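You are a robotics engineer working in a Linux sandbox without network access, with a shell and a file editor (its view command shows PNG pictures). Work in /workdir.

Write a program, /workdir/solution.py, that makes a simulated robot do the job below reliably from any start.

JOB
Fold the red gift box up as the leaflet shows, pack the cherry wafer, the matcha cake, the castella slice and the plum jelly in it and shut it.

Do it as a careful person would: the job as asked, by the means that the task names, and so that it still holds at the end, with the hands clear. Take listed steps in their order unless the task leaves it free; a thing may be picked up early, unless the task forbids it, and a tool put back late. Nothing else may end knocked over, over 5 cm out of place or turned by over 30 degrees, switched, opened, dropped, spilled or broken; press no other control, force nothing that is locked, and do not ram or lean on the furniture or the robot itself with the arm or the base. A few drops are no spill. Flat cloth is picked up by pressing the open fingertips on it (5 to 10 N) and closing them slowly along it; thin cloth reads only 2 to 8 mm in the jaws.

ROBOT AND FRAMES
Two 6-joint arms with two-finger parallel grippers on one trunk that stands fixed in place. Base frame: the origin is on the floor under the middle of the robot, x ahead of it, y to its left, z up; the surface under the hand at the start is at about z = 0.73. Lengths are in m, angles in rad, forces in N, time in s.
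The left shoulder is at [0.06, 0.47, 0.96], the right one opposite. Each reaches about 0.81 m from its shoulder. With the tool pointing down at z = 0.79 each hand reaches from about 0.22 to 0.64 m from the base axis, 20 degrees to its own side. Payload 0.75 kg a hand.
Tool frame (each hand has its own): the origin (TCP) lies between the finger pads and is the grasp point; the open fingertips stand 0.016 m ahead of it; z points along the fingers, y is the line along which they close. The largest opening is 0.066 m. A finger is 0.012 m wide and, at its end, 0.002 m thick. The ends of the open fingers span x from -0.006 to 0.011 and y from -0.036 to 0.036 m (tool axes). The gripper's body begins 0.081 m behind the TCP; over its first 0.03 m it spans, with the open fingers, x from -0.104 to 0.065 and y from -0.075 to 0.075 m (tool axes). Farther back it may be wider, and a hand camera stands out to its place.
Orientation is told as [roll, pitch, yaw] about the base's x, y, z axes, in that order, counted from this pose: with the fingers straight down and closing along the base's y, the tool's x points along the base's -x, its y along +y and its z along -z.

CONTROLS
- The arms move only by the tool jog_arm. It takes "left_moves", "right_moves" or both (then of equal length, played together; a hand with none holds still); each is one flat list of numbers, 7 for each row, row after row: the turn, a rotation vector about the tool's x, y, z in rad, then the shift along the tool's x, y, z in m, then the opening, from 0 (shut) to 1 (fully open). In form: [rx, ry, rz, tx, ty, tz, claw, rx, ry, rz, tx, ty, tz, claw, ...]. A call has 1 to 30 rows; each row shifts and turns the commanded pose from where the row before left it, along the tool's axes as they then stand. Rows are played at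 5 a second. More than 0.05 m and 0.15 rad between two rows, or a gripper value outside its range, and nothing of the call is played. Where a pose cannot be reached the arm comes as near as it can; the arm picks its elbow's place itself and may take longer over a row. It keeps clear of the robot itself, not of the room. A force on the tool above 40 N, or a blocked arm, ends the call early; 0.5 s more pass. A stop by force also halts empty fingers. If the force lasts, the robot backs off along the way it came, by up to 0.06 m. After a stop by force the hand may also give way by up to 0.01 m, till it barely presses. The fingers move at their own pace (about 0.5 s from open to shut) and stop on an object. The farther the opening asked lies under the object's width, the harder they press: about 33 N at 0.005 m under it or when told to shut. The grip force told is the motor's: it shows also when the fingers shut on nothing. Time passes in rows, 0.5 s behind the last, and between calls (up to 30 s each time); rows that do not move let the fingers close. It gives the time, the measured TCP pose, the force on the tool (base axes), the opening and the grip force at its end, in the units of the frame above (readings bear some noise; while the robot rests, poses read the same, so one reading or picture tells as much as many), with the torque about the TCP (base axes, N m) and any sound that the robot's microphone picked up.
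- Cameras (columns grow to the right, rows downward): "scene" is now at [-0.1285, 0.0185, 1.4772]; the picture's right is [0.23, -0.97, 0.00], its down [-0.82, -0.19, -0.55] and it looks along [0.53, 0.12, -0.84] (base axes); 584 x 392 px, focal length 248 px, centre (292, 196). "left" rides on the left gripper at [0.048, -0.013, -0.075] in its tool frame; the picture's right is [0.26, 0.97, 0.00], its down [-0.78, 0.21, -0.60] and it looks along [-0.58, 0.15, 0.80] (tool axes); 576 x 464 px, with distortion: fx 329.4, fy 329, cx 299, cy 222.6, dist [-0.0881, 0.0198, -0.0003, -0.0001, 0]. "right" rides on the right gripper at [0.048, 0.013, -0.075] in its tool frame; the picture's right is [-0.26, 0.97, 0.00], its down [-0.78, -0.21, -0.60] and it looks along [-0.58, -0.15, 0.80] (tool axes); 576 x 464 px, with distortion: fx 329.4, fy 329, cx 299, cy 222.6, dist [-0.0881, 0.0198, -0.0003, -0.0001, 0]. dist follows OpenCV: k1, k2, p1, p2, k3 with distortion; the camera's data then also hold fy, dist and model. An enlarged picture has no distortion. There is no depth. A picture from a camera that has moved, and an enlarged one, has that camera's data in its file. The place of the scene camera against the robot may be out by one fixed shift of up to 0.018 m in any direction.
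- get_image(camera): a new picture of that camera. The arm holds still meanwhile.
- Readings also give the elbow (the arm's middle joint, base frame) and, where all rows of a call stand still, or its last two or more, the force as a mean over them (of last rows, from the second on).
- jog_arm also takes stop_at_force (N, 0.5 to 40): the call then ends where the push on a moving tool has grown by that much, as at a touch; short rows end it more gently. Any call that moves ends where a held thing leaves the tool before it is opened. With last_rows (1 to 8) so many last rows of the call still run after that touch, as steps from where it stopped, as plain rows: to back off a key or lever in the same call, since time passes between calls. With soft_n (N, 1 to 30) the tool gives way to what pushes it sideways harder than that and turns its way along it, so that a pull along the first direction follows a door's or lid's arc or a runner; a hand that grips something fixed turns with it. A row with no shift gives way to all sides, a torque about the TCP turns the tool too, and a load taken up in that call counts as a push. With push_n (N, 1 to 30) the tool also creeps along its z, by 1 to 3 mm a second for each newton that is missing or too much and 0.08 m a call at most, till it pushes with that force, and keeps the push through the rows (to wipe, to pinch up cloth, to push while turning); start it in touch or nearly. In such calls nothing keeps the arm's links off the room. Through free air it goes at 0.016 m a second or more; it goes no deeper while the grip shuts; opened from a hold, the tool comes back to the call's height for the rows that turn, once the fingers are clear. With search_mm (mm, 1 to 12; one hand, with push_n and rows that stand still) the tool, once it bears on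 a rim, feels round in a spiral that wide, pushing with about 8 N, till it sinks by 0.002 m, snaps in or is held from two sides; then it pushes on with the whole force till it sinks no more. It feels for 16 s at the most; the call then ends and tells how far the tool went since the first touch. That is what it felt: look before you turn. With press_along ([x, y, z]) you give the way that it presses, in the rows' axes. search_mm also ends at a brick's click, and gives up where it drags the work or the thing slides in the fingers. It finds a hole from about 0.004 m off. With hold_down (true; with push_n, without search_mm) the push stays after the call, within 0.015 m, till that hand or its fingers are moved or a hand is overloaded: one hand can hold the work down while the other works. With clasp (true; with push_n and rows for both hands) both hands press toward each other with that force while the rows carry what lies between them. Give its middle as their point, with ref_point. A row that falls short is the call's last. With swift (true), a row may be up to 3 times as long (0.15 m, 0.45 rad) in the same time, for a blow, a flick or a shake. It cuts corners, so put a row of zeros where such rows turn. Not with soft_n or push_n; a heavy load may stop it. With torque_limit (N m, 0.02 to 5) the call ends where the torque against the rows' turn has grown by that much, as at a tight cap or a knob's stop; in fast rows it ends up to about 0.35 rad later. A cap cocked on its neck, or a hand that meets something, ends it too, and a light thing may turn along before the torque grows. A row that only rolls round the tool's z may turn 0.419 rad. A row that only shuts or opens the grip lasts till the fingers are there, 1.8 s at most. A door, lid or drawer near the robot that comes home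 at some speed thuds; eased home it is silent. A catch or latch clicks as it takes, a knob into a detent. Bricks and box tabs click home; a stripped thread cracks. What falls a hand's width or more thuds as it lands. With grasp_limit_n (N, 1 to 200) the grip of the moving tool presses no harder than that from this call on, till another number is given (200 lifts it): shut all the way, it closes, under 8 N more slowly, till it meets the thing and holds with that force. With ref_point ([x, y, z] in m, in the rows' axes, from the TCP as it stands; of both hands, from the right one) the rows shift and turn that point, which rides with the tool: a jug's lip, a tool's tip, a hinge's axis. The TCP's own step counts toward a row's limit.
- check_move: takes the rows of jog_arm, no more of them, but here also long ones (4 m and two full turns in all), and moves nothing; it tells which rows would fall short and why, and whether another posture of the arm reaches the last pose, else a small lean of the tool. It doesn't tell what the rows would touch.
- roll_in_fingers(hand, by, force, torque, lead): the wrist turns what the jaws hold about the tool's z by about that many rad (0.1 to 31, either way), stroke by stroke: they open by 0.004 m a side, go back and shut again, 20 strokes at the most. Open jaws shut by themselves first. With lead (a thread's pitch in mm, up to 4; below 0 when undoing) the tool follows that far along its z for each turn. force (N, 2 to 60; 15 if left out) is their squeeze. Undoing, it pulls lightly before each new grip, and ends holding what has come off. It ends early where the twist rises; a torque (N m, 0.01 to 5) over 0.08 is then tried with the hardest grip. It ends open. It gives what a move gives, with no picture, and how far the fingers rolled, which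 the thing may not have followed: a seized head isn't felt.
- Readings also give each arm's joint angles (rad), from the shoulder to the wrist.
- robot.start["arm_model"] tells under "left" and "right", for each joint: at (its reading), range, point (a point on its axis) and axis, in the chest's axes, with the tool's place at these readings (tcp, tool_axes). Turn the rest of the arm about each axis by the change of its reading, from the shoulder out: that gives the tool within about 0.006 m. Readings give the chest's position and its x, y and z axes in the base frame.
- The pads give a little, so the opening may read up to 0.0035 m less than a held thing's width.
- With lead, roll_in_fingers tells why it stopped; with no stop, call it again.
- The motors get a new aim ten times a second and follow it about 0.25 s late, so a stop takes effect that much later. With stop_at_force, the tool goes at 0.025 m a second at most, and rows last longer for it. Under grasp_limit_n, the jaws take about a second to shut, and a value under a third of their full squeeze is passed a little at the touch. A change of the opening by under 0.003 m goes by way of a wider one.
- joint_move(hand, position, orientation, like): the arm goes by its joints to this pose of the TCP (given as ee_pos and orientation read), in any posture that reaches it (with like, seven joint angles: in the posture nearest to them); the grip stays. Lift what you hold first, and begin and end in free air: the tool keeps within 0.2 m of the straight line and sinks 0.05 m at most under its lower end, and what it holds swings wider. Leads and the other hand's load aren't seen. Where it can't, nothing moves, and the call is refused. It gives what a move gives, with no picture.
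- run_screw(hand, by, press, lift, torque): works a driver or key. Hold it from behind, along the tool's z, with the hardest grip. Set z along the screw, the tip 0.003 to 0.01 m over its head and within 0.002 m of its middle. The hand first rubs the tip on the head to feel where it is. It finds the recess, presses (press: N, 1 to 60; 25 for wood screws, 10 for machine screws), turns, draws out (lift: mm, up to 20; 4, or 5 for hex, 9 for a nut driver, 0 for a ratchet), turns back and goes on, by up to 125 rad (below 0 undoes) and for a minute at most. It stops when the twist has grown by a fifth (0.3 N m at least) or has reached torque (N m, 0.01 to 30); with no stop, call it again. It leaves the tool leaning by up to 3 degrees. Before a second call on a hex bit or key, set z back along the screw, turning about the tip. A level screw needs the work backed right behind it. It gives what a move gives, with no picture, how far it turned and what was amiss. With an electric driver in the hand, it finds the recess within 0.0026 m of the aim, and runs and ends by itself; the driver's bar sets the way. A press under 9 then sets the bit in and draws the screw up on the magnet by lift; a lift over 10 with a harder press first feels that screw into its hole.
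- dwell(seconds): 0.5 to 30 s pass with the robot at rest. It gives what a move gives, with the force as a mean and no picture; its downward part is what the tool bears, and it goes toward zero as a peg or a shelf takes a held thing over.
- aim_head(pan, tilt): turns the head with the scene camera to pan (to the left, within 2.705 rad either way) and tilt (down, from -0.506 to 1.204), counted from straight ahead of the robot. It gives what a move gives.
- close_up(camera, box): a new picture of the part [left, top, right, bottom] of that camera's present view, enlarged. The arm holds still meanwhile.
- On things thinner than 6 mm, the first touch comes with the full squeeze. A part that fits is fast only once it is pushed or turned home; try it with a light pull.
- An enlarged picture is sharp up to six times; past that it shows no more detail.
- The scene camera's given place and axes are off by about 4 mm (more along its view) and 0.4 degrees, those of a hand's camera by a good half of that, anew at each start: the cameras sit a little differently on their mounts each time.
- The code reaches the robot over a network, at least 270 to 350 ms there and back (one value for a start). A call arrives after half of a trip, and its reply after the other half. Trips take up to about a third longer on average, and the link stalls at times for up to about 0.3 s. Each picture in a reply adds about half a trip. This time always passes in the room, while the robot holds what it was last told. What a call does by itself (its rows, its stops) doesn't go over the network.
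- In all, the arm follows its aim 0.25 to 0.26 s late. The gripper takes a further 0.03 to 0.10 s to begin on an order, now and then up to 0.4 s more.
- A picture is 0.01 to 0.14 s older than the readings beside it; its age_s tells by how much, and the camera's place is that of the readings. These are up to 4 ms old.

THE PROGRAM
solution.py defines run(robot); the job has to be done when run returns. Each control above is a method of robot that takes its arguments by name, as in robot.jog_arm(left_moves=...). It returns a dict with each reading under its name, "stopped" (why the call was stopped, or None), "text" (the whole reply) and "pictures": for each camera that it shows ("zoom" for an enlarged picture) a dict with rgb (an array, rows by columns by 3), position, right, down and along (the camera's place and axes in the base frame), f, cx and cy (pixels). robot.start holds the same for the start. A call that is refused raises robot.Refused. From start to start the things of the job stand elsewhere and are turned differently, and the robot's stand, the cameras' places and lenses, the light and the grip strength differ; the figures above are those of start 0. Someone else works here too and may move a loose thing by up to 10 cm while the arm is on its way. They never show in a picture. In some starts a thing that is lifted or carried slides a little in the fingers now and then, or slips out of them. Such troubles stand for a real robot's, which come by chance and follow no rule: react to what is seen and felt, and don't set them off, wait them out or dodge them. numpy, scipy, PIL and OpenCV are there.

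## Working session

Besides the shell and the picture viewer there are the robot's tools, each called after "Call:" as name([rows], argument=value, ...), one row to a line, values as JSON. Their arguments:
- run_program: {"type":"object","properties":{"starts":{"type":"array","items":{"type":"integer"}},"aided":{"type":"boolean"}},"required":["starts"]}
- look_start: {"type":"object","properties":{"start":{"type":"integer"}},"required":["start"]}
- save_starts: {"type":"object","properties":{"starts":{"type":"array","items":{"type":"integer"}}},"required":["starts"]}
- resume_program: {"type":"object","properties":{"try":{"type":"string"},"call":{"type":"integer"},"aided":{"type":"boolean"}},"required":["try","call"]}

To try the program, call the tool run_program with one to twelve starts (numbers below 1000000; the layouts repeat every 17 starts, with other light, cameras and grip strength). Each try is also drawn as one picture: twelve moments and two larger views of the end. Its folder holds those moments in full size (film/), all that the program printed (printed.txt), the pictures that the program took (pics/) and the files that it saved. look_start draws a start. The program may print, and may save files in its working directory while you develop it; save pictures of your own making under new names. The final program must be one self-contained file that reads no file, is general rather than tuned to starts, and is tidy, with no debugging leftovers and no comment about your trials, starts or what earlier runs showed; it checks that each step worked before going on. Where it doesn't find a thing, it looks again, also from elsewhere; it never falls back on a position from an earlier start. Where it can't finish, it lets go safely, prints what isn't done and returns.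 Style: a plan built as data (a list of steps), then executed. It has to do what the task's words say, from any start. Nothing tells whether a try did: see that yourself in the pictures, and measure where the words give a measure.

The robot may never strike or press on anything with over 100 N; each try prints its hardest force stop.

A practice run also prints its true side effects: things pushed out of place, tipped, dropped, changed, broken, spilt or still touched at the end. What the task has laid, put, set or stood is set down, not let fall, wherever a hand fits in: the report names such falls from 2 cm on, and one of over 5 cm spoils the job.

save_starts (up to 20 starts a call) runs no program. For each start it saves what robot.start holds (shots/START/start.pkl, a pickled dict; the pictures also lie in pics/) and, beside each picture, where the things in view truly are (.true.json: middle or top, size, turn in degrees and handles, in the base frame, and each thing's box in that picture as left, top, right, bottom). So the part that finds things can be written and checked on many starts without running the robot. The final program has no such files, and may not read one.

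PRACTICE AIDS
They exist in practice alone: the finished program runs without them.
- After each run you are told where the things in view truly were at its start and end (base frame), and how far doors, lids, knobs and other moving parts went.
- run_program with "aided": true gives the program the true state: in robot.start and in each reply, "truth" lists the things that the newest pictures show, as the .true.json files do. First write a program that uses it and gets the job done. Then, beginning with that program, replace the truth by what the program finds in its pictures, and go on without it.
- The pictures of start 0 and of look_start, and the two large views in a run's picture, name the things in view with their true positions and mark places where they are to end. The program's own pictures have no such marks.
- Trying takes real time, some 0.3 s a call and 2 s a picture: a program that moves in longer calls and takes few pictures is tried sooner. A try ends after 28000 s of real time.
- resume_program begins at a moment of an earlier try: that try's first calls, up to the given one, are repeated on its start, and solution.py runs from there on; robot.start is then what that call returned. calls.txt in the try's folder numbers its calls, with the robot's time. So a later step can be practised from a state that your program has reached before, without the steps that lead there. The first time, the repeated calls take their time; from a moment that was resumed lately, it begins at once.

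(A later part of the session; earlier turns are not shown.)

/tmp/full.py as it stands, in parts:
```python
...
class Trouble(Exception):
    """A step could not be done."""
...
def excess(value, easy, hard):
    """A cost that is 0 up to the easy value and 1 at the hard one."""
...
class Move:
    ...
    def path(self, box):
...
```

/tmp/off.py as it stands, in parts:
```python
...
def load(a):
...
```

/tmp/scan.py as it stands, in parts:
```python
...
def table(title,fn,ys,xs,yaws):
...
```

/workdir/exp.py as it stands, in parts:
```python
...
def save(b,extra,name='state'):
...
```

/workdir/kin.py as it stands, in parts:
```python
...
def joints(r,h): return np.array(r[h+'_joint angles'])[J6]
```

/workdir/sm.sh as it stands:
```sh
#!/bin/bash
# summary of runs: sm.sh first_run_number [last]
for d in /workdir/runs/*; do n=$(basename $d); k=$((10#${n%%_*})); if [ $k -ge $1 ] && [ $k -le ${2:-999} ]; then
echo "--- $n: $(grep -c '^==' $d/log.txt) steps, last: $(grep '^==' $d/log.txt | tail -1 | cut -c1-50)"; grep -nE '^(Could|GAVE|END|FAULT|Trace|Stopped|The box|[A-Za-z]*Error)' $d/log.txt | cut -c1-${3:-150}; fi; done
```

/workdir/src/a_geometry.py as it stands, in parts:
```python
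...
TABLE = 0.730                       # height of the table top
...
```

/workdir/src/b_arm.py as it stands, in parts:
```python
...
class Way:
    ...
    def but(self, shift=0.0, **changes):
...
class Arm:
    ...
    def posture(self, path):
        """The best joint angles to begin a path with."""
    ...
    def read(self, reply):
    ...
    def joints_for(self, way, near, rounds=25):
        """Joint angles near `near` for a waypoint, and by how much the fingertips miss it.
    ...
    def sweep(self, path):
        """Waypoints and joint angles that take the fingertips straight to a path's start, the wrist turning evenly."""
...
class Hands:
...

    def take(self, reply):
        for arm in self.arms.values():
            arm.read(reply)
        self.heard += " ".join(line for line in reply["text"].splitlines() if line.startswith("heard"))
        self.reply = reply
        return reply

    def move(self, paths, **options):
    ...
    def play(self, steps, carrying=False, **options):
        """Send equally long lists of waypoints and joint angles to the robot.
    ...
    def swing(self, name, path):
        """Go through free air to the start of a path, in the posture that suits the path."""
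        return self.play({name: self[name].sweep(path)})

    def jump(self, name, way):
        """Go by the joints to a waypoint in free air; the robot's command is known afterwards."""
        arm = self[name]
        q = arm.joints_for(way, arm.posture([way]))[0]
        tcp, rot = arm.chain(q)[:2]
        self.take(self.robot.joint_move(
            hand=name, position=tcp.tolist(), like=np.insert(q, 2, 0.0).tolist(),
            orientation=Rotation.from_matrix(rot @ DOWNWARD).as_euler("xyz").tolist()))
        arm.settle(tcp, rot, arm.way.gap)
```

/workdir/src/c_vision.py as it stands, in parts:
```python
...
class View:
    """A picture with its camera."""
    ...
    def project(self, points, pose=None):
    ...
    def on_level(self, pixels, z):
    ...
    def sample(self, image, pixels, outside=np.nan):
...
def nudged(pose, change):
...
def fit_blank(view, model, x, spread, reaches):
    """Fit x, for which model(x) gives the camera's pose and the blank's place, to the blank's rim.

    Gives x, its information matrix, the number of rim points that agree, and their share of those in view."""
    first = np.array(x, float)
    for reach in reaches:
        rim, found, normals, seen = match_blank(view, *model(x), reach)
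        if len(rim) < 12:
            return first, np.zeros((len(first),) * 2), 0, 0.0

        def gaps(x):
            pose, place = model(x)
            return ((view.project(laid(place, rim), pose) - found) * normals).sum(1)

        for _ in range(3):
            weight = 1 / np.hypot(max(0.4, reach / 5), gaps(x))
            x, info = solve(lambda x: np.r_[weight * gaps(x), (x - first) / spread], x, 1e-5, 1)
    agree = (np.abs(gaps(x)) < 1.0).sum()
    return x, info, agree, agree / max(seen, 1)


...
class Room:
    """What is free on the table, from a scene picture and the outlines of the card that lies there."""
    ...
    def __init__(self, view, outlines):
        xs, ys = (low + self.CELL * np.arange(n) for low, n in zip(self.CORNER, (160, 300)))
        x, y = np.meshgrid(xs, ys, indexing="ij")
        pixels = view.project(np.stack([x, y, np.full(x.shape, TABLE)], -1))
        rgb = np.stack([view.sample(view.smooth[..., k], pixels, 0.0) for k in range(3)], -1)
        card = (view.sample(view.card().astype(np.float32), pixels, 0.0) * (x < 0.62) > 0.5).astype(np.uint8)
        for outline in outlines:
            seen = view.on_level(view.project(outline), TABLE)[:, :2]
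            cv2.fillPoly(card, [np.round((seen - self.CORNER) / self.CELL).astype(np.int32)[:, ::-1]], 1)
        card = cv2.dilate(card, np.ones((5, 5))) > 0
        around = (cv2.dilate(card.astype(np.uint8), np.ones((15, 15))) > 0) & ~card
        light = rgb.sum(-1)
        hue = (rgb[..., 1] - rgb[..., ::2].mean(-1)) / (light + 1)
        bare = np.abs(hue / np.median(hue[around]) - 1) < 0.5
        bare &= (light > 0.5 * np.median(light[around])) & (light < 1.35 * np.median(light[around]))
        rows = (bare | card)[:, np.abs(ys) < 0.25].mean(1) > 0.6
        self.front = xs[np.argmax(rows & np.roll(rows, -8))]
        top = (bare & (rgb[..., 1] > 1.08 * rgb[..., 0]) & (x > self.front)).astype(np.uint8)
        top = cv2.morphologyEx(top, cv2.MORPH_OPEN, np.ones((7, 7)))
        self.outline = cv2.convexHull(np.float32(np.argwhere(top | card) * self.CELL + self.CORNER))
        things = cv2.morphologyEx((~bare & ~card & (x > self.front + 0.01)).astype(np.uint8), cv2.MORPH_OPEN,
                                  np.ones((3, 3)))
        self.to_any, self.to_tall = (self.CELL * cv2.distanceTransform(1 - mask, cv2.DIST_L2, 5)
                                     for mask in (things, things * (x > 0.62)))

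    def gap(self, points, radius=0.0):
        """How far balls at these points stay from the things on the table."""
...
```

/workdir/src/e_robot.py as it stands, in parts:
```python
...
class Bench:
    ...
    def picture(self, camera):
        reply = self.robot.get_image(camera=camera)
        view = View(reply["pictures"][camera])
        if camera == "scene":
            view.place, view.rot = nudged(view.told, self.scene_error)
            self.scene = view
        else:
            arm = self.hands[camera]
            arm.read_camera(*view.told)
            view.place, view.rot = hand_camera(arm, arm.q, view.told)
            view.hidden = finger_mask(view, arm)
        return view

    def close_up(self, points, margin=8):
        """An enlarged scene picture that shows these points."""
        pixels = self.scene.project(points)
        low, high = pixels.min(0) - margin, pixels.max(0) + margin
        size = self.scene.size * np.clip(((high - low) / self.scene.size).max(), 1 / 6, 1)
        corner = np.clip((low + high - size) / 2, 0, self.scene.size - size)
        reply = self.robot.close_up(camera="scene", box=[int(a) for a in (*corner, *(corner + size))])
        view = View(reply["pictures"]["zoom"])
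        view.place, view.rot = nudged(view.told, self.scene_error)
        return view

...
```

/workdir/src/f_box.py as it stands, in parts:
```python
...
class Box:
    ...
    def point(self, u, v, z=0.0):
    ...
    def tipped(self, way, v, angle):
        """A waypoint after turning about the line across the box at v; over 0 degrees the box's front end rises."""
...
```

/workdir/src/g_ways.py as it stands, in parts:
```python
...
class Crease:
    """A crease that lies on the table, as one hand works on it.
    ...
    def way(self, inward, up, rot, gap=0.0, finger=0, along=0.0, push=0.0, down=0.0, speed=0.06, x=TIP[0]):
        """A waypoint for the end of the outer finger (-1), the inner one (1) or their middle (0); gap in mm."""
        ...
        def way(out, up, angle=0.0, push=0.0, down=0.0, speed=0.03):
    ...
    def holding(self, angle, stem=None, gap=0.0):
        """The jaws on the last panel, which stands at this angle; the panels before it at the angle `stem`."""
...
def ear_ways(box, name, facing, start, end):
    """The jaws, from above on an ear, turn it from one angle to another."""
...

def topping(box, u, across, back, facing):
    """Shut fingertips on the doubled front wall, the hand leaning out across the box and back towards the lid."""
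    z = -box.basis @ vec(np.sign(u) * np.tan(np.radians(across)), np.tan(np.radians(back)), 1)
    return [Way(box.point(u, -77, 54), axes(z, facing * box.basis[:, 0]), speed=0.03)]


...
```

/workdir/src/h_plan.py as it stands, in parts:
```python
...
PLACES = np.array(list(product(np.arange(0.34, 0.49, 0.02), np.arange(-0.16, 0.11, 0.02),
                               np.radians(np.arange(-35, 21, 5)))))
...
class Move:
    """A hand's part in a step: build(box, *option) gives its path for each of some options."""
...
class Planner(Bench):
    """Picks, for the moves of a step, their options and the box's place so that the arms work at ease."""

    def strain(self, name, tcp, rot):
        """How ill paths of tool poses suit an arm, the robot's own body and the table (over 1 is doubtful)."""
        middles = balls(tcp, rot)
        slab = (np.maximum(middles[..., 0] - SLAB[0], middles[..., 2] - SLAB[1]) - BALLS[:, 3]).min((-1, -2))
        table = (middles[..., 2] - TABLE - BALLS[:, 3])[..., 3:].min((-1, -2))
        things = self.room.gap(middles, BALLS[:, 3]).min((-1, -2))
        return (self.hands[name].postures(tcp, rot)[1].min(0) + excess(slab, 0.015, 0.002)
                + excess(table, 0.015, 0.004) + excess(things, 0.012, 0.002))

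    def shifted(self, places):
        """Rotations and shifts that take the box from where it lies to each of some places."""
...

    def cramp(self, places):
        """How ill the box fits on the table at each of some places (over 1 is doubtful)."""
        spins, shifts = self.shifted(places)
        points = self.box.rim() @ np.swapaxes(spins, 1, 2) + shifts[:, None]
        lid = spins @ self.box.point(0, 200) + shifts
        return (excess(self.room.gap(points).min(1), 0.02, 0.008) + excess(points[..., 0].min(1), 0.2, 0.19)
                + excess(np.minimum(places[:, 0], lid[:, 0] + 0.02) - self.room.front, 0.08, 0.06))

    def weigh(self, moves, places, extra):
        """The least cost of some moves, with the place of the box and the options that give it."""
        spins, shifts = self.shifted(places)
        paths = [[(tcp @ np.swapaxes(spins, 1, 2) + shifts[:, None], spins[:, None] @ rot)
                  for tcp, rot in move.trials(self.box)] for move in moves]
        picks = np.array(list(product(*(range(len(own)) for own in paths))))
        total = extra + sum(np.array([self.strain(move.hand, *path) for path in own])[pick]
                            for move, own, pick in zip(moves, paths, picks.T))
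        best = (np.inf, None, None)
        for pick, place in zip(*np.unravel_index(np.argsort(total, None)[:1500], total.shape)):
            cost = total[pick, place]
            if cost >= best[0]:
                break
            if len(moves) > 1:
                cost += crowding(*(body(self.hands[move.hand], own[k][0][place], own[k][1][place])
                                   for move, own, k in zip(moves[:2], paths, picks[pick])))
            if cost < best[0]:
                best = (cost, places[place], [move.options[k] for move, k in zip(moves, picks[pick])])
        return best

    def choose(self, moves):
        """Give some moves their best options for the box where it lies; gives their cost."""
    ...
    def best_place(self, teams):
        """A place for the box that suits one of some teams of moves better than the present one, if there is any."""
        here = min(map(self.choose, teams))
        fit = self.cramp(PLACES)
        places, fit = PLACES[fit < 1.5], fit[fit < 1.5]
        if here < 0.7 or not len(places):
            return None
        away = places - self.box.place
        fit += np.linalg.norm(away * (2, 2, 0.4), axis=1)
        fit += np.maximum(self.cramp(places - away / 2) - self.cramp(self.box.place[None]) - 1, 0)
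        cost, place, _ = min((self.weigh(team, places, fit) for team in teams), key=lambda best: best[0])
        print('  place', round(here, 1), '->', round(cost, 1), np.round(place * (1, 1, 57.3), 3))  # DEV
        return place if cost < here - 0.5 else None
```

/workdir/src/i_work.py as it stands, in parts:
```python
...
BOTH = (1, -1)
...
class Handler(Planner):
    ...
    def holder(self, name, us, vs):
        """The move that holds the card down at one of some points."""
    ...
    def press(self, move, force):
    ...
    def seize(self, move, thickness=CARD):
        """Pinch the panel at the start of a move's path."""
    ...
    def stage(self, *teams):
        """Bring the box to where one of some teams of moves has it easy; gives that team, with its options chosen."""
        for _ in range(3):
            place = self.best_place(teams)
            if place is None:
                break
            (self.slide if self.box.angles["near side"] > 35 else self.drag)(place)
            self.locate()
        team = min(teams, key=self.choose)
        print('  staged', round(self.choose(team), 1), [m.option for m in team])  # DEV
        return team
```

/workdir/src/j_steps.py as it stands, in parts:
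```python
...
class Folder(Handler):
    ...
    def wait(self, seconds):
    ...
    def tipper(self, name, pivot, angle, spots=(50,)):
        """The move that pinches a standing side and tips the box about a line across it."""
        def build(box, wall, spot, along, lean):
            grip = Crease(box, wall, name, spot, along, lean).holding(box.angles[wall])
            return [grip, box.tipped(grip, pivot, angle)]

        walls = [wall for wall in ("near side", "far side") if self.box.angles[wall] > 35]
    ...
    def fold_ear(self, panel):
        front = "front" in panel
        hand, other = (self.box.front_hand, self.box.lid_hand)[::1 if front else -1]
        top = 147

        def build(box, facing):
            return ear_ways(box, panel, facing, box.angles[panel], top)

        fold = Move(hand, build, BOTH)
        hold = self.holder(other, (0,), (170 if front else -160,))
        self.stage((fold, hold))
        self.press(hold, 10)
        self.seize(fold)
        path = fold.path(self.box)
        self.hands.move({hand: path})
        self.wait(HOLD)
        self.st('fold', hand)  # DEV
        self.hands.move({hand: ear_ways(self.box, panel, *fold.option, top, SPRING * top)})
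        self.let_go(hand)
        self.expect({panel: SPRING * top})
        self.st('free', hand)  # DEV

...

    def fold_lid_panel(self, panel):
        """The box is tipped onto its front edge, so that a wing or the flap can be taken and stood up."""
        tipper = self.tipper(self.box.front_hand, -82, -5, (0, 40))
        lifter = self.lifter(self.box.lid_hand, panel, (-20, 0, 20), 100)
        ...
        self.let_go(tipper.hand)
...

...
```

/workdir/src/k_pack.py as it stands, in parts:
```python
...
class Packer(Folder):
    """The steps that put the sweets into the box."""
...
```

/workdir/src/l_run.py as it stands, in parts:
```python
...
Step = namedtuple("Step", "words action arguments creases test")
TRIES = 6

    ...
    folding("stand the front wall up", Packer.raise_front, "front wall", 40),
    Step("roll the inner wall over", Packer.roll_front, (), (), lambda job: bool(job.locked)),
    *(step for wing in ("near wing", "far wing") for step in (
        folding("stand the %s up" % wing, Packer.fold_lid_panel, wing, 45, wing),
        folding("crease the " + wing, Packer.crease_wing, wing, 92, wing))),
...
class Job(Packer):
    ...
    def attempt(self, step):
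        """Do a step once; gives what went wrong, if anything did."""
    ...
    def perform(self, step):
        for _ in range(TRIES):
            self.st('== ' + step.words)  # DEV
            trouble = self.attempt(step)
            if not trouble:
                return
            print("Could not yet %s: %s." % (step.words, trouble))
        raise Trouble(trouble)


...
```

```bash
cd /workdir; cp -r src /tmp/src_079; python3 - <<'E'
import re
def sub(f,a,b,n=1):
    s=open('src/'+f).read()
    assert s.count(a)>=1,(f,a)
    if n==1: assert s.count(a)==1,(f,a,s.count(a))
    open('src/'+f,'w').write(s.replace(a,b))
# --- arms
sub('b_arm.py','''    def take(self, reply):
        for arm in self.arms.values():
            arm.read(reply)
        self.heard += " ".join(line for line in reply["text"].splitlines() if line.startswith("heard"))
        self.reply = reply
        return reply
''','''    def listen(self, reply):
        self.heard += " ".join(line for line in reply["text"].splitlines() if line.startswith("heard"))
        return reply

    def take(self, reply):
        for arm in self.arms.values():
            arm.read(reply)
        self.reply = reply  # DEV
        return self.listen(reply)
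''')
sub('b_arm.py','''        """Go through free air to the start of a path, in the posture that suits the path."""
        return self.play({name: self[name].sweep(path)})

    def jump(self, name, way):
        """Go by the joints to a waypoint in free air; the robot's command is known afterwards."""
        arm = self[name]
        q = arm.joints_for(way, arm.posture([way]))[0]
''','''        """Go through free air to the start of a path, in the posture that suits the path.

        Rows don't lead the wrist surely through its straight pose, so that stretch goes by the joints."""
        arm = self[name]
        steps = arm.sweep(path)
        straight = np.flatnonzero([abs(q[4]) < 0.3 for _, q in steps])
        if len(straight) and (steps[-1][1][4] * arm.aim[4] < 0 or abs(steps[-1][1][3] - arm.aim[3]) > 0.7):
            beyond = min(straight[-1] + 1, len(steps) - 1)
            self.play({name: steps[:straight[0]]})
            print('  crossing', name, np.round(arm.q, 2), np.round(steps[beyond][1], 2))  # DEV
            self.jump(name, *steps[beyond])
            print('  crossed', np.round(arm.q, 2))  # DEV
            steps = steps[beyond:]
        self.play({name: steps})
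        if np.abs(arm.q - arm.aim).max() > 1.0:
            arm.adrift = True
            raise Trouble("the %s arm took another posture" % name)

    def jump(self, name, way, q=None):
        """Go by the joints to a waypoint in free air; the robot's command is known afterwards."""
        arm = self[name]
        if q is None:
            q = arm.joints_for(way, arm.posture([way]))[0]
''')
sub('e_robot.py','reply = self.robot.get_image(camera=camera)','reply = self.hands.listen(self.robot.get_image(camera=camera))')
sub('e_robot.py','''        view = View(reply["pictures"]["zoom"])''','''        view = View(self.hands.listen(reply)["pictures"]["zoom"])''')
# --- room
sub('c_vision.py','''        card = (view.sample(view.card().astype(np.float32), pixels, 0.0) * (x < 0.62) > 0.5).astype(np.uint8)
        for outline in outlines:
            seen = view.on_level(view.project(outline), TABLE)[:, :2]
            cv2.fillPoly(card, [np.round((seen - self.CORNER) / self.CELL).astype(np.int32)[:, ::-1]], 1)
        card = cv2.dilate(card, np.ones((5, 5))) > 0
        around = (cv2.dilate(card.astype(np.uint8), np.ones((15, 15))) > 0) & ~card
        light = rgb.sum(-1)
        hue = (rgb[..., 1] - rgb[..., ::2].mean(-1)) / (light + 1)
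        bare = np.abs(hue / np.median(hue[around]) - 1) < 0.5
        bare &= (light > 0.5 * np.median(light[around])) & (light < 1.35 * np.median(light[around]))
''','''        card = np.zeros(x.shape, np.uint8)
        for outline in outlines:
            seen = view.on_level(view.project(outline), TABLE)[:, :2]
            cv2.fillPoly(card, [np.round((seen - self.CORNER) / self.CELL).astype(np.int32)[:, ::-1]], 1)
        card |= cv2.dilate(card, np.ones((7, 7))) & (view.sample(view.card().astype(np.float32), pixels, 0.0) > 0.5)
        card = cv2.dilate(card, np.ones((5, 5))) > 0
        middle = (np.abs(x - 0.47) < 0.13) & (np.abs(y) < 0.3) & ~card
        light = rgb.sum(-1)
        hue = (rgb[..., 1] - rgb[..., ::2].mean(-1)) / (light + 1)
        bare = np.abs(hue / np.median(hue[middle]) - 1) < 0.5
        bare &= (light > 0.5 * np.median(light[middle])) & (light < 1.35 * np.median(light[middle]))
''')
E
cat /tmp/rm.py; grep -n "heard" runs/079_start20/calls.txt | head -3; ls runs/079_start24/pics | tail -5
```

```text
import sys,re;sys.path.insert(0,'/workdir')
from exp import *
from PIL import Image
ims=[]
for a in sys.argv[1:]:
    d,n=a.split('/');p=glob.glob('/workdir/runs/%s'%d)[0]
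    ns=sorted(int(q.split('/n')[-1][:-4]) for q in glob.glob(p+'/n*.pkl'));n=min(ns,key=lambda k:abs(k-int(n)))
    D=pickle.load(open(p+'/n%d.pkl'%n,'rb'));box,room=D[2],D[4]
    im=np.zeros((160,300,3),np.uint8);im[...,1]=np.clip(room.to_any*3000,0,160);im[room.to_any==0]=(255,255,255)
    for nme in PANELS: cv2.polylines(im,[np.round((box.outline(nme)[:,:2]-Room.CORNER)/Room.CELL).astype(np.int32)[:,::-1]],True,(255,0,0))
    ims.append(cv2.resize(im[::-1,::-1],None,fx=2,fy=2,interpolation=0));print(a,n,room.front)
while len(ims)%2: ims.append(ims[0]*0)
Image.fromarray(np.vstack([np.hstack(ims[k:k+2]) for k in range(0,len(ims),2)])).save('/workdir/pics/s.png')
513_zoom.png
522_scene.json
522_scene.png
523_zoom.json
523_zoom.png
```

```bash
cd /workdir; cat > /tmp/rm2.py <<'E'
import sys,re,json;sys.path.insert(0,'/workdir')
from exp import *
from PIL import Image
def pic(f):
    d=json.load(open(f[:-4]+'.json'));d['rgb']=np.array(Image.open(f).convert('RGB'));return d
ims=[]
for p in sorted(glob.glob('/workdir/runs/%s_*'%sys.argv[1])):
  for last in (1,):
    ns=sorted(int(q.split('/n')[-1][:-4]) for q in glob.glob(p+'/n*.pkl'))
    D=pickle.load(open(p+'/n%d.pkl'%ns[-1],'rb'));box=D[2]
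    f=sorted(glob.glob(p+'/pics/*_scene.png'))[-1]
    v=View(pic(f));v.place,v.rot=nudged(v.told,D[1])
    room=Room(v,[box.outline(n) for n in PANELS])
    im=np.zeros((160,300,3),np.uint8);im[...,1]=np.clip(room.to_any*3000,0,160);im[room.to_any==0]=(255,255,255)
    for nme in PANELS: cv2.polylines(im,[np.round((box.outline(nme)[:,:2]-Room.CORNER)/Room.CELL).astype(np.int32)[:,::-1]],True,(255,0,0))
    cv2.polylines(im,[np.round((room.outline[:,0]-Room.CORNER)/Room.CELL).astype(np.int32)[:,::-1]],True,(0,0,255))
    im=cv2.resize(im[::-1,::-1],None,fx=1.5,fy=1.5,interpolation=0);cv2.putText(im,p[-2:],(5,20),0,0.7,(255,0,255),2);ims.append(im);print(p,room.front)
while len(ims)%3: ims.append(ims[0]*0)
Image.fromarray(np.vstack([np.hstack(ims[k:k+3]) for k in range(0,len(ims),3)])).save('/workdir/pics/s.png')
E
cat runs/079_start24/pics/522_scene.json | head -c 600; python3 /tmp/rm2.py 079
```

```text
{"position": [-0.1216, -0.0001, 1.4824], "right": [-0.0011, -1.0, 0.0], "down": [-0.8012, 0.0009, -0.5983], "along": [0.5983, -0.0006, -0.8012], "f": 300.1, "cx": 292.0, "cy": 196.0, "age_s": 0.042}/workdir/runs/079_start18 0.23500000000000001
/workdir/runs/079_start19 0.245
/workdir/runs/079_start20 0.24000000000000002
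/workdir/runs/079_start21 0.29000000000000004
/workdir/runs/079_start22 0.23500000000000001
/workdir/runs/079_start24 0.23500000000000001
/workdir/runs/079_start25 0.24000000000000002
/workdir/runs/079_start26 0.24000000000000002
/workdir/runs/079_start28 0.24000000000000002
/workdir/runs/079_start29 0.24000000000000002
/workdir/runs/079_start30 0.24000000000000002
/workdir/runs/079_start31 0.245
```

View /workdir/pics/s.png

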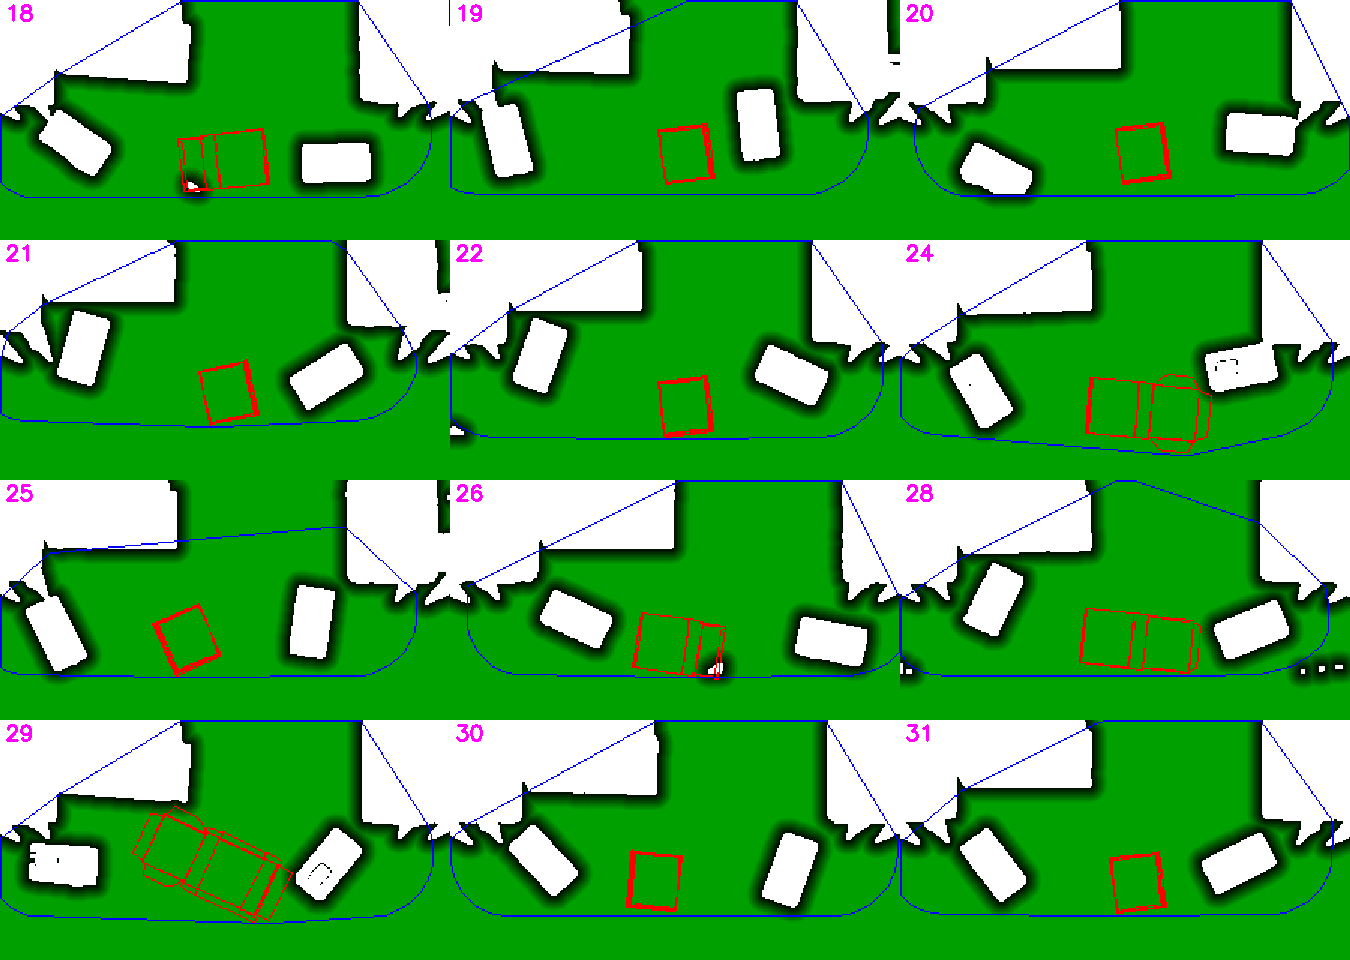

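```bash
cd /workdir; cat > /tmp/sub.py <<'E'
def sub(f,a,b,n=1):
    s=open('/workdir/src/'+f).read()
    assert s.count(a)>=1,(f,a)
    if n==1: assert s.count(a)==1,(f,a,s.count(a))
    open('/workdir/src/'+f,'w').write(s.replace(a,b))
E
python3 - <<'E'
import sys;sys.path.insert(0,'/tmp')
from sub import sub
sub('c_vision.py','''            seen = view.on_level(view.project(outline), TABLE)[:, :2]
            cv2.fillPoly(card, [np.round((seen - self.CORNER) / self.CELL).astype(np.int32)[:, ::-1]], 1)
''','''            for covered in (outline, view.on_level(view.project(outline), TABLE)):
                cv2.fillPoly(card, [np.round((covered[:, :2] - self.CORNER) / self.CELL).astype(np.int32)[:, ::-1]], 1)
''')
# --- planner
sub('h_plan.py','''    """Picks, for the moves of a step, their options and the box's place so that the arms work at ease."""
''','''    """Picks, for the moves of a step, their options and the box's place so that the arms work at ease."""

    failures = 0            # how often the present step has failed
    tried = ()              # the hands and options that it was tried with
''')
sub('h_plan.py','''    def cramp(self, places):
        """How ill the box fits on the table at each of some places (over 1 is doubtful)."""
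        spins, shifts = self.shifted(places)
        points = self.box.rim() @ np.swapaxes(spins, 1, 2) + shifts[:, None]
        lid = spins @ self.box.point(0, 200) + shifts
        return (excess(self.room.gap(points).min(1), 0.02, 0.008) + excess(points[..., 0].min(1), 0.2, 0.19)
                + excess(np.minimum(places[:, 0], lid[:, 0] + 0.02) - self.room.front, 0.08, 0.06))
''','''    def rims(self, places):
        """Points along the card's edges with the box at each of some places."""
        spins, shifts = self.shifted(places)
        return self.box.rim(6) @ np.swapaxes(spins, 1, 2) + shifts[:, None]

    def cramp(self, places):
        """How ill the box fits on the table at each of some places (over 1 is doubtful)."""
        points, lid = self.rims(places), places[:, 0] - 0.2 * np.sin(places[:, 2])
        return (excess(self.room.gap(points).min(1), 0.02, 0.008) + excess(points[..., 0].min(1), 0.2, 0.19)
                + excess(np.minimum(places[:, 0], lid + 0.02) - self.room.front, 0.08, 0.06))

    def brushing(self, starts, ends):
        """How much the box brushes other things on its straight ways between places (over 1 is doubtful)."""
        near = [excess(self.room.gap(self.rims(starts + s * (ends - starts))).min(1), 0.016, 0.005)
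                for s in np.linspace(0.05, 0.95, 10)]
        return np.mean(near, 0) * np.linalg.norm((ends - starts) * (1, 1, 0.3), axis=1) / 0.02

    def way_to(self, place):
        """The place to slide the box to first, so that on its way to another it passes what stands on the table."""
        here = self.box.place[None]
        if self.brushing(here, place)[0] < 0.5:
            return place
        stops = np.vstack([place, PLACES[self.cramp(PLACES) < 1.5]])
        cost = sum(self.brushing(end, stops) + np.linalg.norm((stops - end) * (2, 2, 0.4), axis=1)
                   for end in (here, place))
        print('  via', np.round(cost[0], 1), np.round(cost.min(), 1), np.round(stops[cost.argmin()] * (1, 1, 57.3), 3))  # DEV
        return place if cost[0] < cost.min() + 0.4 else stops[cost.argmin()]
''')
sub('h_plan.py','''        total = extra + sum(np.array([self.strain(move.hand, *path) for path in own])[pick]
                            for move, own, pick in zip(moves, paths, picks.T))
''','''        total = extra + sum(np.array([self.strain(move.hand, *path) + 0.3 * self.tried.count((move.hand, option))
                                      for path, option in zip(own, move.options)])[pick]
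                            for move, own, pick in zip(moves, paths, picks.T))
''')
sub('h_plan.py','''        fit += np.maximum(self.cramp(places - away / 2) - self.cramp(self.box.place[None]) - 1, 0)
''','''        fit += np.minimum(self.brushing(self.box.place, places) / 2, 0.5)
''')
sub('h_plan.py','''        return place if cost < here - 0.5 else None''','''        return self.way_to(place) if cost < here - 0.5 else None''')
sub('i_work.py','''        for _ in range(3):
            place = self.best_place(teams)''','''        for _ in range(5):
            place = self.best_place(teams)''')
sub('i_work.py','''        print('  staged', round(self.choose(team), 1), [m.option for m in team])  # DEV
''','''        print('  staged', round(self.choose(team), 1), [(m.hand[0], *m.option) for m in team])  # DEV
        self.trying = tuple((move.hand, move.option) for move in team)
''')
sub('h_plan.py','''    tried = ()              # the hands and options that it was tried with
''','''    tried = trying = ()     # the hands and options with which it has failed, and those in use now
''')
sub('l_run.py','''        for _ in range(TRIES):
            self.st('== ' + step.words)  # DEV
            trouble = self.attempt(step)
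            if not trouble:
                return
            print("Could not yet %s: %s." % (step.words, trouble))
''','''        self.tried = ()
        for self.failures in range(TRIES):
            self.st('== ' + step.words)  # DEV
            self.trying = ()
            trouble = self.attempt(step)
            if not trouble:
                return
            self.tried += self.trying
            print("Could not yet %s: %s." % (step.words, trouble))
''')
sub('l_run.py','TRIES = 6','TRIES = 8')
# --- steps
sub('j_steps.py','''        front = "front" in panel
        hand, other = (self.box.front_hand, self.box.lid_hand)[::1 if front else -1]
        top = 147

        def build(box, facing):
            return ear_ways(box, panel, facing, box.angles[panel], top)

        fold = Move(hand, build, BOTH)
        hold = self.holder(other, (0,), (170 if front else -160,))
        self.stage((fold, hold))
        self.press(hold, 10)
        self.seize(fold)
        path = fold.path(self.box)
        self.hands.move({hand: path})
''','''        """One hand pins the card while the other turns an ear so far in that it will rest square to its side."""
        front, lid, top = self.box.front_hand, self.box.lid_hand, 147 if "front" in panel else 158

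        def build(box, facing):
            return ear_ways(box, panel, facing, box.angles[panel], top)

        fold, hold = self.stage((Move(front, build, BOTH), self.holder(lid, (0,), (170, 210))),
                                (Move(lid, build, BOTH), self.holder(front, (0,), (-160,))))
        hand = fold.hand
        self.press(hold, 10)
        self.seize(fold)
        self.hands.move({hand: fold.path(self.box)})
''')
sub('j_steps.py','''        def build(box, wall, spot, along, lean):
            grip = Crease(box, wall, name, spot, along, lean).holding(box.angles[wall])
            return [grip, box.tipped(grip, pivot, angle)]
''','''        def build(box, wall, spot, along, lean):
            grip = Crease(box, wall, name, spot, along, lean).holding(box.angles[wall])
            return [grip, box.tipped(grip, pivot, angle * (1 + 0.2 * min(self.failures, 2)))]
''')
sub('j_steps.py','self.tipper(self.box.front_hand, -82, -5, (0, 40))','self.tipper(self.box.front_hand, -82, -5 if panel == "flap" else -7, (0, 40))')
sub('j_steps.py','''    def fold_lid_panel(self, panel):''','''    def press_tabs(self):
        """The fingertips press on the doubled front wall, at other spots until its tabs have been heard to click."""
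        for v in (-76, -73, -78, -71):
            top, = self.stage((Move(self.box.lid_hand, topping, (-30, 0, 30), (0, 15), (12, 20), BOTH, [v]),))
            self.press(top, 14)
            for force in (20, 26, 0):
                self.hands.move({top.hand: self.hands[top.hand].way.but(force=-force * UP)})
                self.wait(1.0)
                self.st('tabs', top.hand)  # DEV
            if "click" in self.hands.heard:
                return
        print("The tabs were not heard to click.")

    def fold_lid_panel(self, panel):''')
sub('g_ways.py','''def topping(box, u, across, back, facing):''','''def topping(box, u, across, back, facing, v=-76):''')
sub('g_ways.py','box.point(u, -77, 54)','box.point(u, v, 54)')
sub('l_run.py','''lambda job: bool(job.locked)),
''','''lambda job: bool(job.locked)),
    Step("press the tabs home", Packer.press_tabs, (), (), None),
''')
E
grep -n "self.tried.count" src/h_plan.py; ./sm.sh 79 79 130 | head -90
```

```text
103:        total = extra + sum(np.array([self.strain(move.hand, *path) + 0.3 * self.tried.count((move.hand, option))
--- 079_start18: 26 steps, last: == raise the back wall 1622 #583  box [0.372, -0.0
169:Could not yet raise the back wall: the pictures don't show it done.
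174:Could not yet raise the back wall: the pictures don't show it done.
179:Could not yet raise the back wall: the pictures don't show it done.
184:Could not yet raise the back wall: the pictures don't show it done.
189:Could not yet raise the back wall: the pictures don't show it done.
194:Could not yet raise the back wall: the pictures don't show it done.
195:GAVE UP raise the back wall the pictures don't show it done
--- 079_start19: 23 steps, last: == shut the lid 1498 #549  box [0.381, -0.04, 0.73
11:Could not yet loosen the near side: the pictures don't show it done.
91:FAULT stopped in row 6 (right hand): the held thing left the tool; the commanded pose is now the measured one
92:FAULT stopped in row 1 (right hand): the held thing left the tool; the commanded pose is now the measured one
198:END cpu 181 1555 #573  box [0.381, -0.039, 0.731] 8 tilt 0; wall top 80; inner wall 99; lid flap 84.8; Llid wing 96.4   
--- 079_start20: 23 steps, last: == shut the lid 1489 #550  box [0.382, -0.066, 0.7
14:Could not yet loosen the near side: the pictures don't show it done.
198:END cpu 185 1544 #574  box [0.385, -0.066, 0.731] 8 tilt 0; wall top 93.4; inner wall 85.7; lid flap 85.4; Lside 89.7; Llid wi
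--- 079_start21: 26 steps, last: == shut the lid 1615 #579  box [0.387, -0.015, 0.7
11:Could not yet loosen the near side: the pictures don't show it done.
20:Could not yet loosen the near side: the pictures don't show it done.
29:Could not yet loosen the near side: the pictures don't show it done.
97:FAULT row 14 (row 14: the arm can't take that pose from this posture; short by 0.004 m and 0.017 rad)
99:Could not yet stand the front wall up: a move ended early (right hand out of reach, approached as far as the arm can).
112:FAULT stopped in row 6 (right hand): the held thing left the tool; the commanded pose is now the measured one
205:END cpu 206 1671 #603  box [0.387, -0.015, 0.731] 12 tilt 0; wall top 83.4; inner wall 95.7; lid flap 84.8; Rback ear 89.5; Lb
--- 079_start22: 27 steps, last: == shut the lid 1605 #593  box [0.344, -0.039, 0.7
11:Could not yet loosen the near side: the pictures don't show it done.
98:Could not yet stand the near wing up: the left hand did not get under the near wing.
104:Could not yet stand the near wing up: the left hand did not get under the near wing.
110:Could not yet stand the near wing up: the left hand did not get under the near wing.
116:Could not yet stand the near wing up: the left hand did not get under the near wing.
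209:END cpu 197 1660 #617  box [0.345, -0.037, 0.731] 6 tilt 0; inner wall 92.3; lid flap 84.8; Lside 89.7   
--- 079_start24: 19 steps, last: == stand the near wing up 1297 #468  box [0.339, 0
14:Could not yet loosen the near side: the pictures don't show it done.
103:FAULT stopped in row 28 (left hand): the held thing left the tool; the commanded pose is now the measured one
111:Could not yet roll the inner wall over: the pictures don't show it done.
124:FAULT row 1 (row 1: the arm would meet the robot's body; short by 0.033 m and 0.017 rad)
126:Could not yet stand the near wing up: a move ended early (right hand out of reach, approached as far as the arm can).
133:FAULT row 17 (row 17: the arm would meet the robot's body; short by 0.005 m and 0.017 rad)
135:Could not yet stand the near wing up: a move ended early (right hand out of reach, approached as far as the arm can).
142:FAULT row 17 (row 17: the arm would meet the robot's body; short by 0.006 m and 0.017 rad)
144:Could not yet stand the near wing up: a move ended early (right hand out of reach, approached as far as the arm can).
151:FAULT row 17 (row 17: the arm would meet the robot's body; short by 0.006 m and 0.017 rad)
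153:Could not yet stand the near wing up: a move ended early (right hand out of reach, approached as far as the arm can).
157:FAULT row 17 (row 17: the arm would meet the robot's body; short by 0.005 m and 0.017 rad)
159:Could not yet stand the near wing up: a move ended early (right hand out of reach, approached as far as the arm can).
163:FAULT row 17 (row 17: the arm would meet the robot's body; short by 0.004 m and 0.017 rad)
165:Could not yet stand the near wing up: a move ended early (right hand out of reach, approached as far as the arm can).
166:GAVE UP stand the near wing up a move ended early (right hand out of reach, approached as far as the arm can)
--- 079_start25: 24 steps, last: == shut the lid 1497 #572  box [0.36, 0.125, 0.731
11:Could not yet loosen the near side: the pictures don't show it done.
94:FAULT stopped in row 28 (left hand): the held thing left the tool; the commanded pose is now the measured one
96:FAULT stopped in row 6 (left hand): the held thing left the tool; the commanded pose is now the measured one
145:FAULT stopped in row 10 (left hand): the held thing left the tool; the commanded pose is now the measured one
148:Could not yet pack the cherry wafer: a move ended early (stopped in row 10 (left hand): the held thing left the tool; the comm
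205:END cpu 191 1553 #596  box [0.363, 0.125, 0.731] -156 tilt 0; wall top 78.8; inner wall 100.2; lid flap 84.8; lid 94.9; Lside 
--- 079_start26: 29 steps, last: == raise the back wall 1720 #633  box [0.354, 0.04
14:Could not yet loosen the near side: the pictures don't show it done.
29:FAULT row 7 (row 7: the arm can't take that pose from this posture; short by 0.01 m and 0.052 rad)
31:Could not yet stand the far side up: a move ended early (right hand out of reach, approached as far as the arm can).
97:FAULT stopped in row 28 (left hand): the held thing left the tool; the commanded pose is now the measured one
173:FAULT stopped in row 9 (right hand): the held thing left the tool; the commanded pose is now the measured one
176:Could not yet pack the plum jelly: a move ended early (stopped in row 9 (right hand): the held thing left the tool; the comman
189:Could not yet raise the back wall: the pictures don't show it done.
194:Could not yet raise the back wall: the pictures don't show it done.
199:Could not yet raise the back wall: the pictures don't show it done.
204:Could not yet raise the back wall: the pictures don't show it done.
209:Could not yet raise the back wall: the pictures don't show it done.
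214:Could not yet raise the back wall: the pictures don't show it done.
215:GAVE UP raise the back wall the pictures don't show it done
--- 079_start28: 24 steps, last: == pack the castella slice 1456 #559  box [0.374, 
161:Could not yet pack the castella slice: the pictures don't show it done.
169:Could not yet pack the castella slice: the castella slice lay so that the jaws could not take it.
173:Could not yet pack the castella slice: the castella slice is not to be seen.
177:Could not yet pack the castella slice: the castella slice is not to be seen.
181:Could not yet pack the castella slice: the castella slice is not to be seen.
185:Could not yet pack the castella slice: the castella slice is not to be seen.
186:GAVE UP pack the castella slice the castella slice is not to be seen
--- 079_start29: 10 steps, last: == crease the near side 624 #207  box [0.389, -0.0
17:Could not yet loosen the near side: the pictures don't show it done.
38:FAULT row 28 (row 28: joint 4 at its end (1 is at the shoulder); short by 0.004 m and 0.052 rad)
40:Could not yet crease the near side: a move ended early (left hand out of reach, approached as far as the arm can).
43:FAULT row 28 (row 28: joint 4 at its end (1 is at the shoulder); short by 0.007 m and 0.105 rad)
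45:Could not yet crease the near side: a move ended early (left hand out of reach, approached as far as the arm can).
48:FAULT row 28 (row 28: joint 4 at its end (1 is at the shoulder); short by 0.004 m and 0.052 rad)
50:Could not yet crease the near side: a move ended early (left hand out of reach, approached as far as the arm can).
53:FAULT row 28 (row 28: joint 4 at its end (1 is at the shoulder); short by 0.004 m and 0.052 rad)
55:Could not yet crease the near side: a move ended early (left hand out of reach, approached as far as the arm can).
58:FAULT row 28 (row 28: joint 4 at its end (1 is at the shoulder); short by 0.004 m and 0.052 rad)
60:Could not yet crease the near side: a move ended early (left hand out of reach, approached as far as the arm can).
63:FAULT row 28 (row 28: joint 4 at its end (1 is at the shoulder); short by 0.007 m and 0.087 rad)
```

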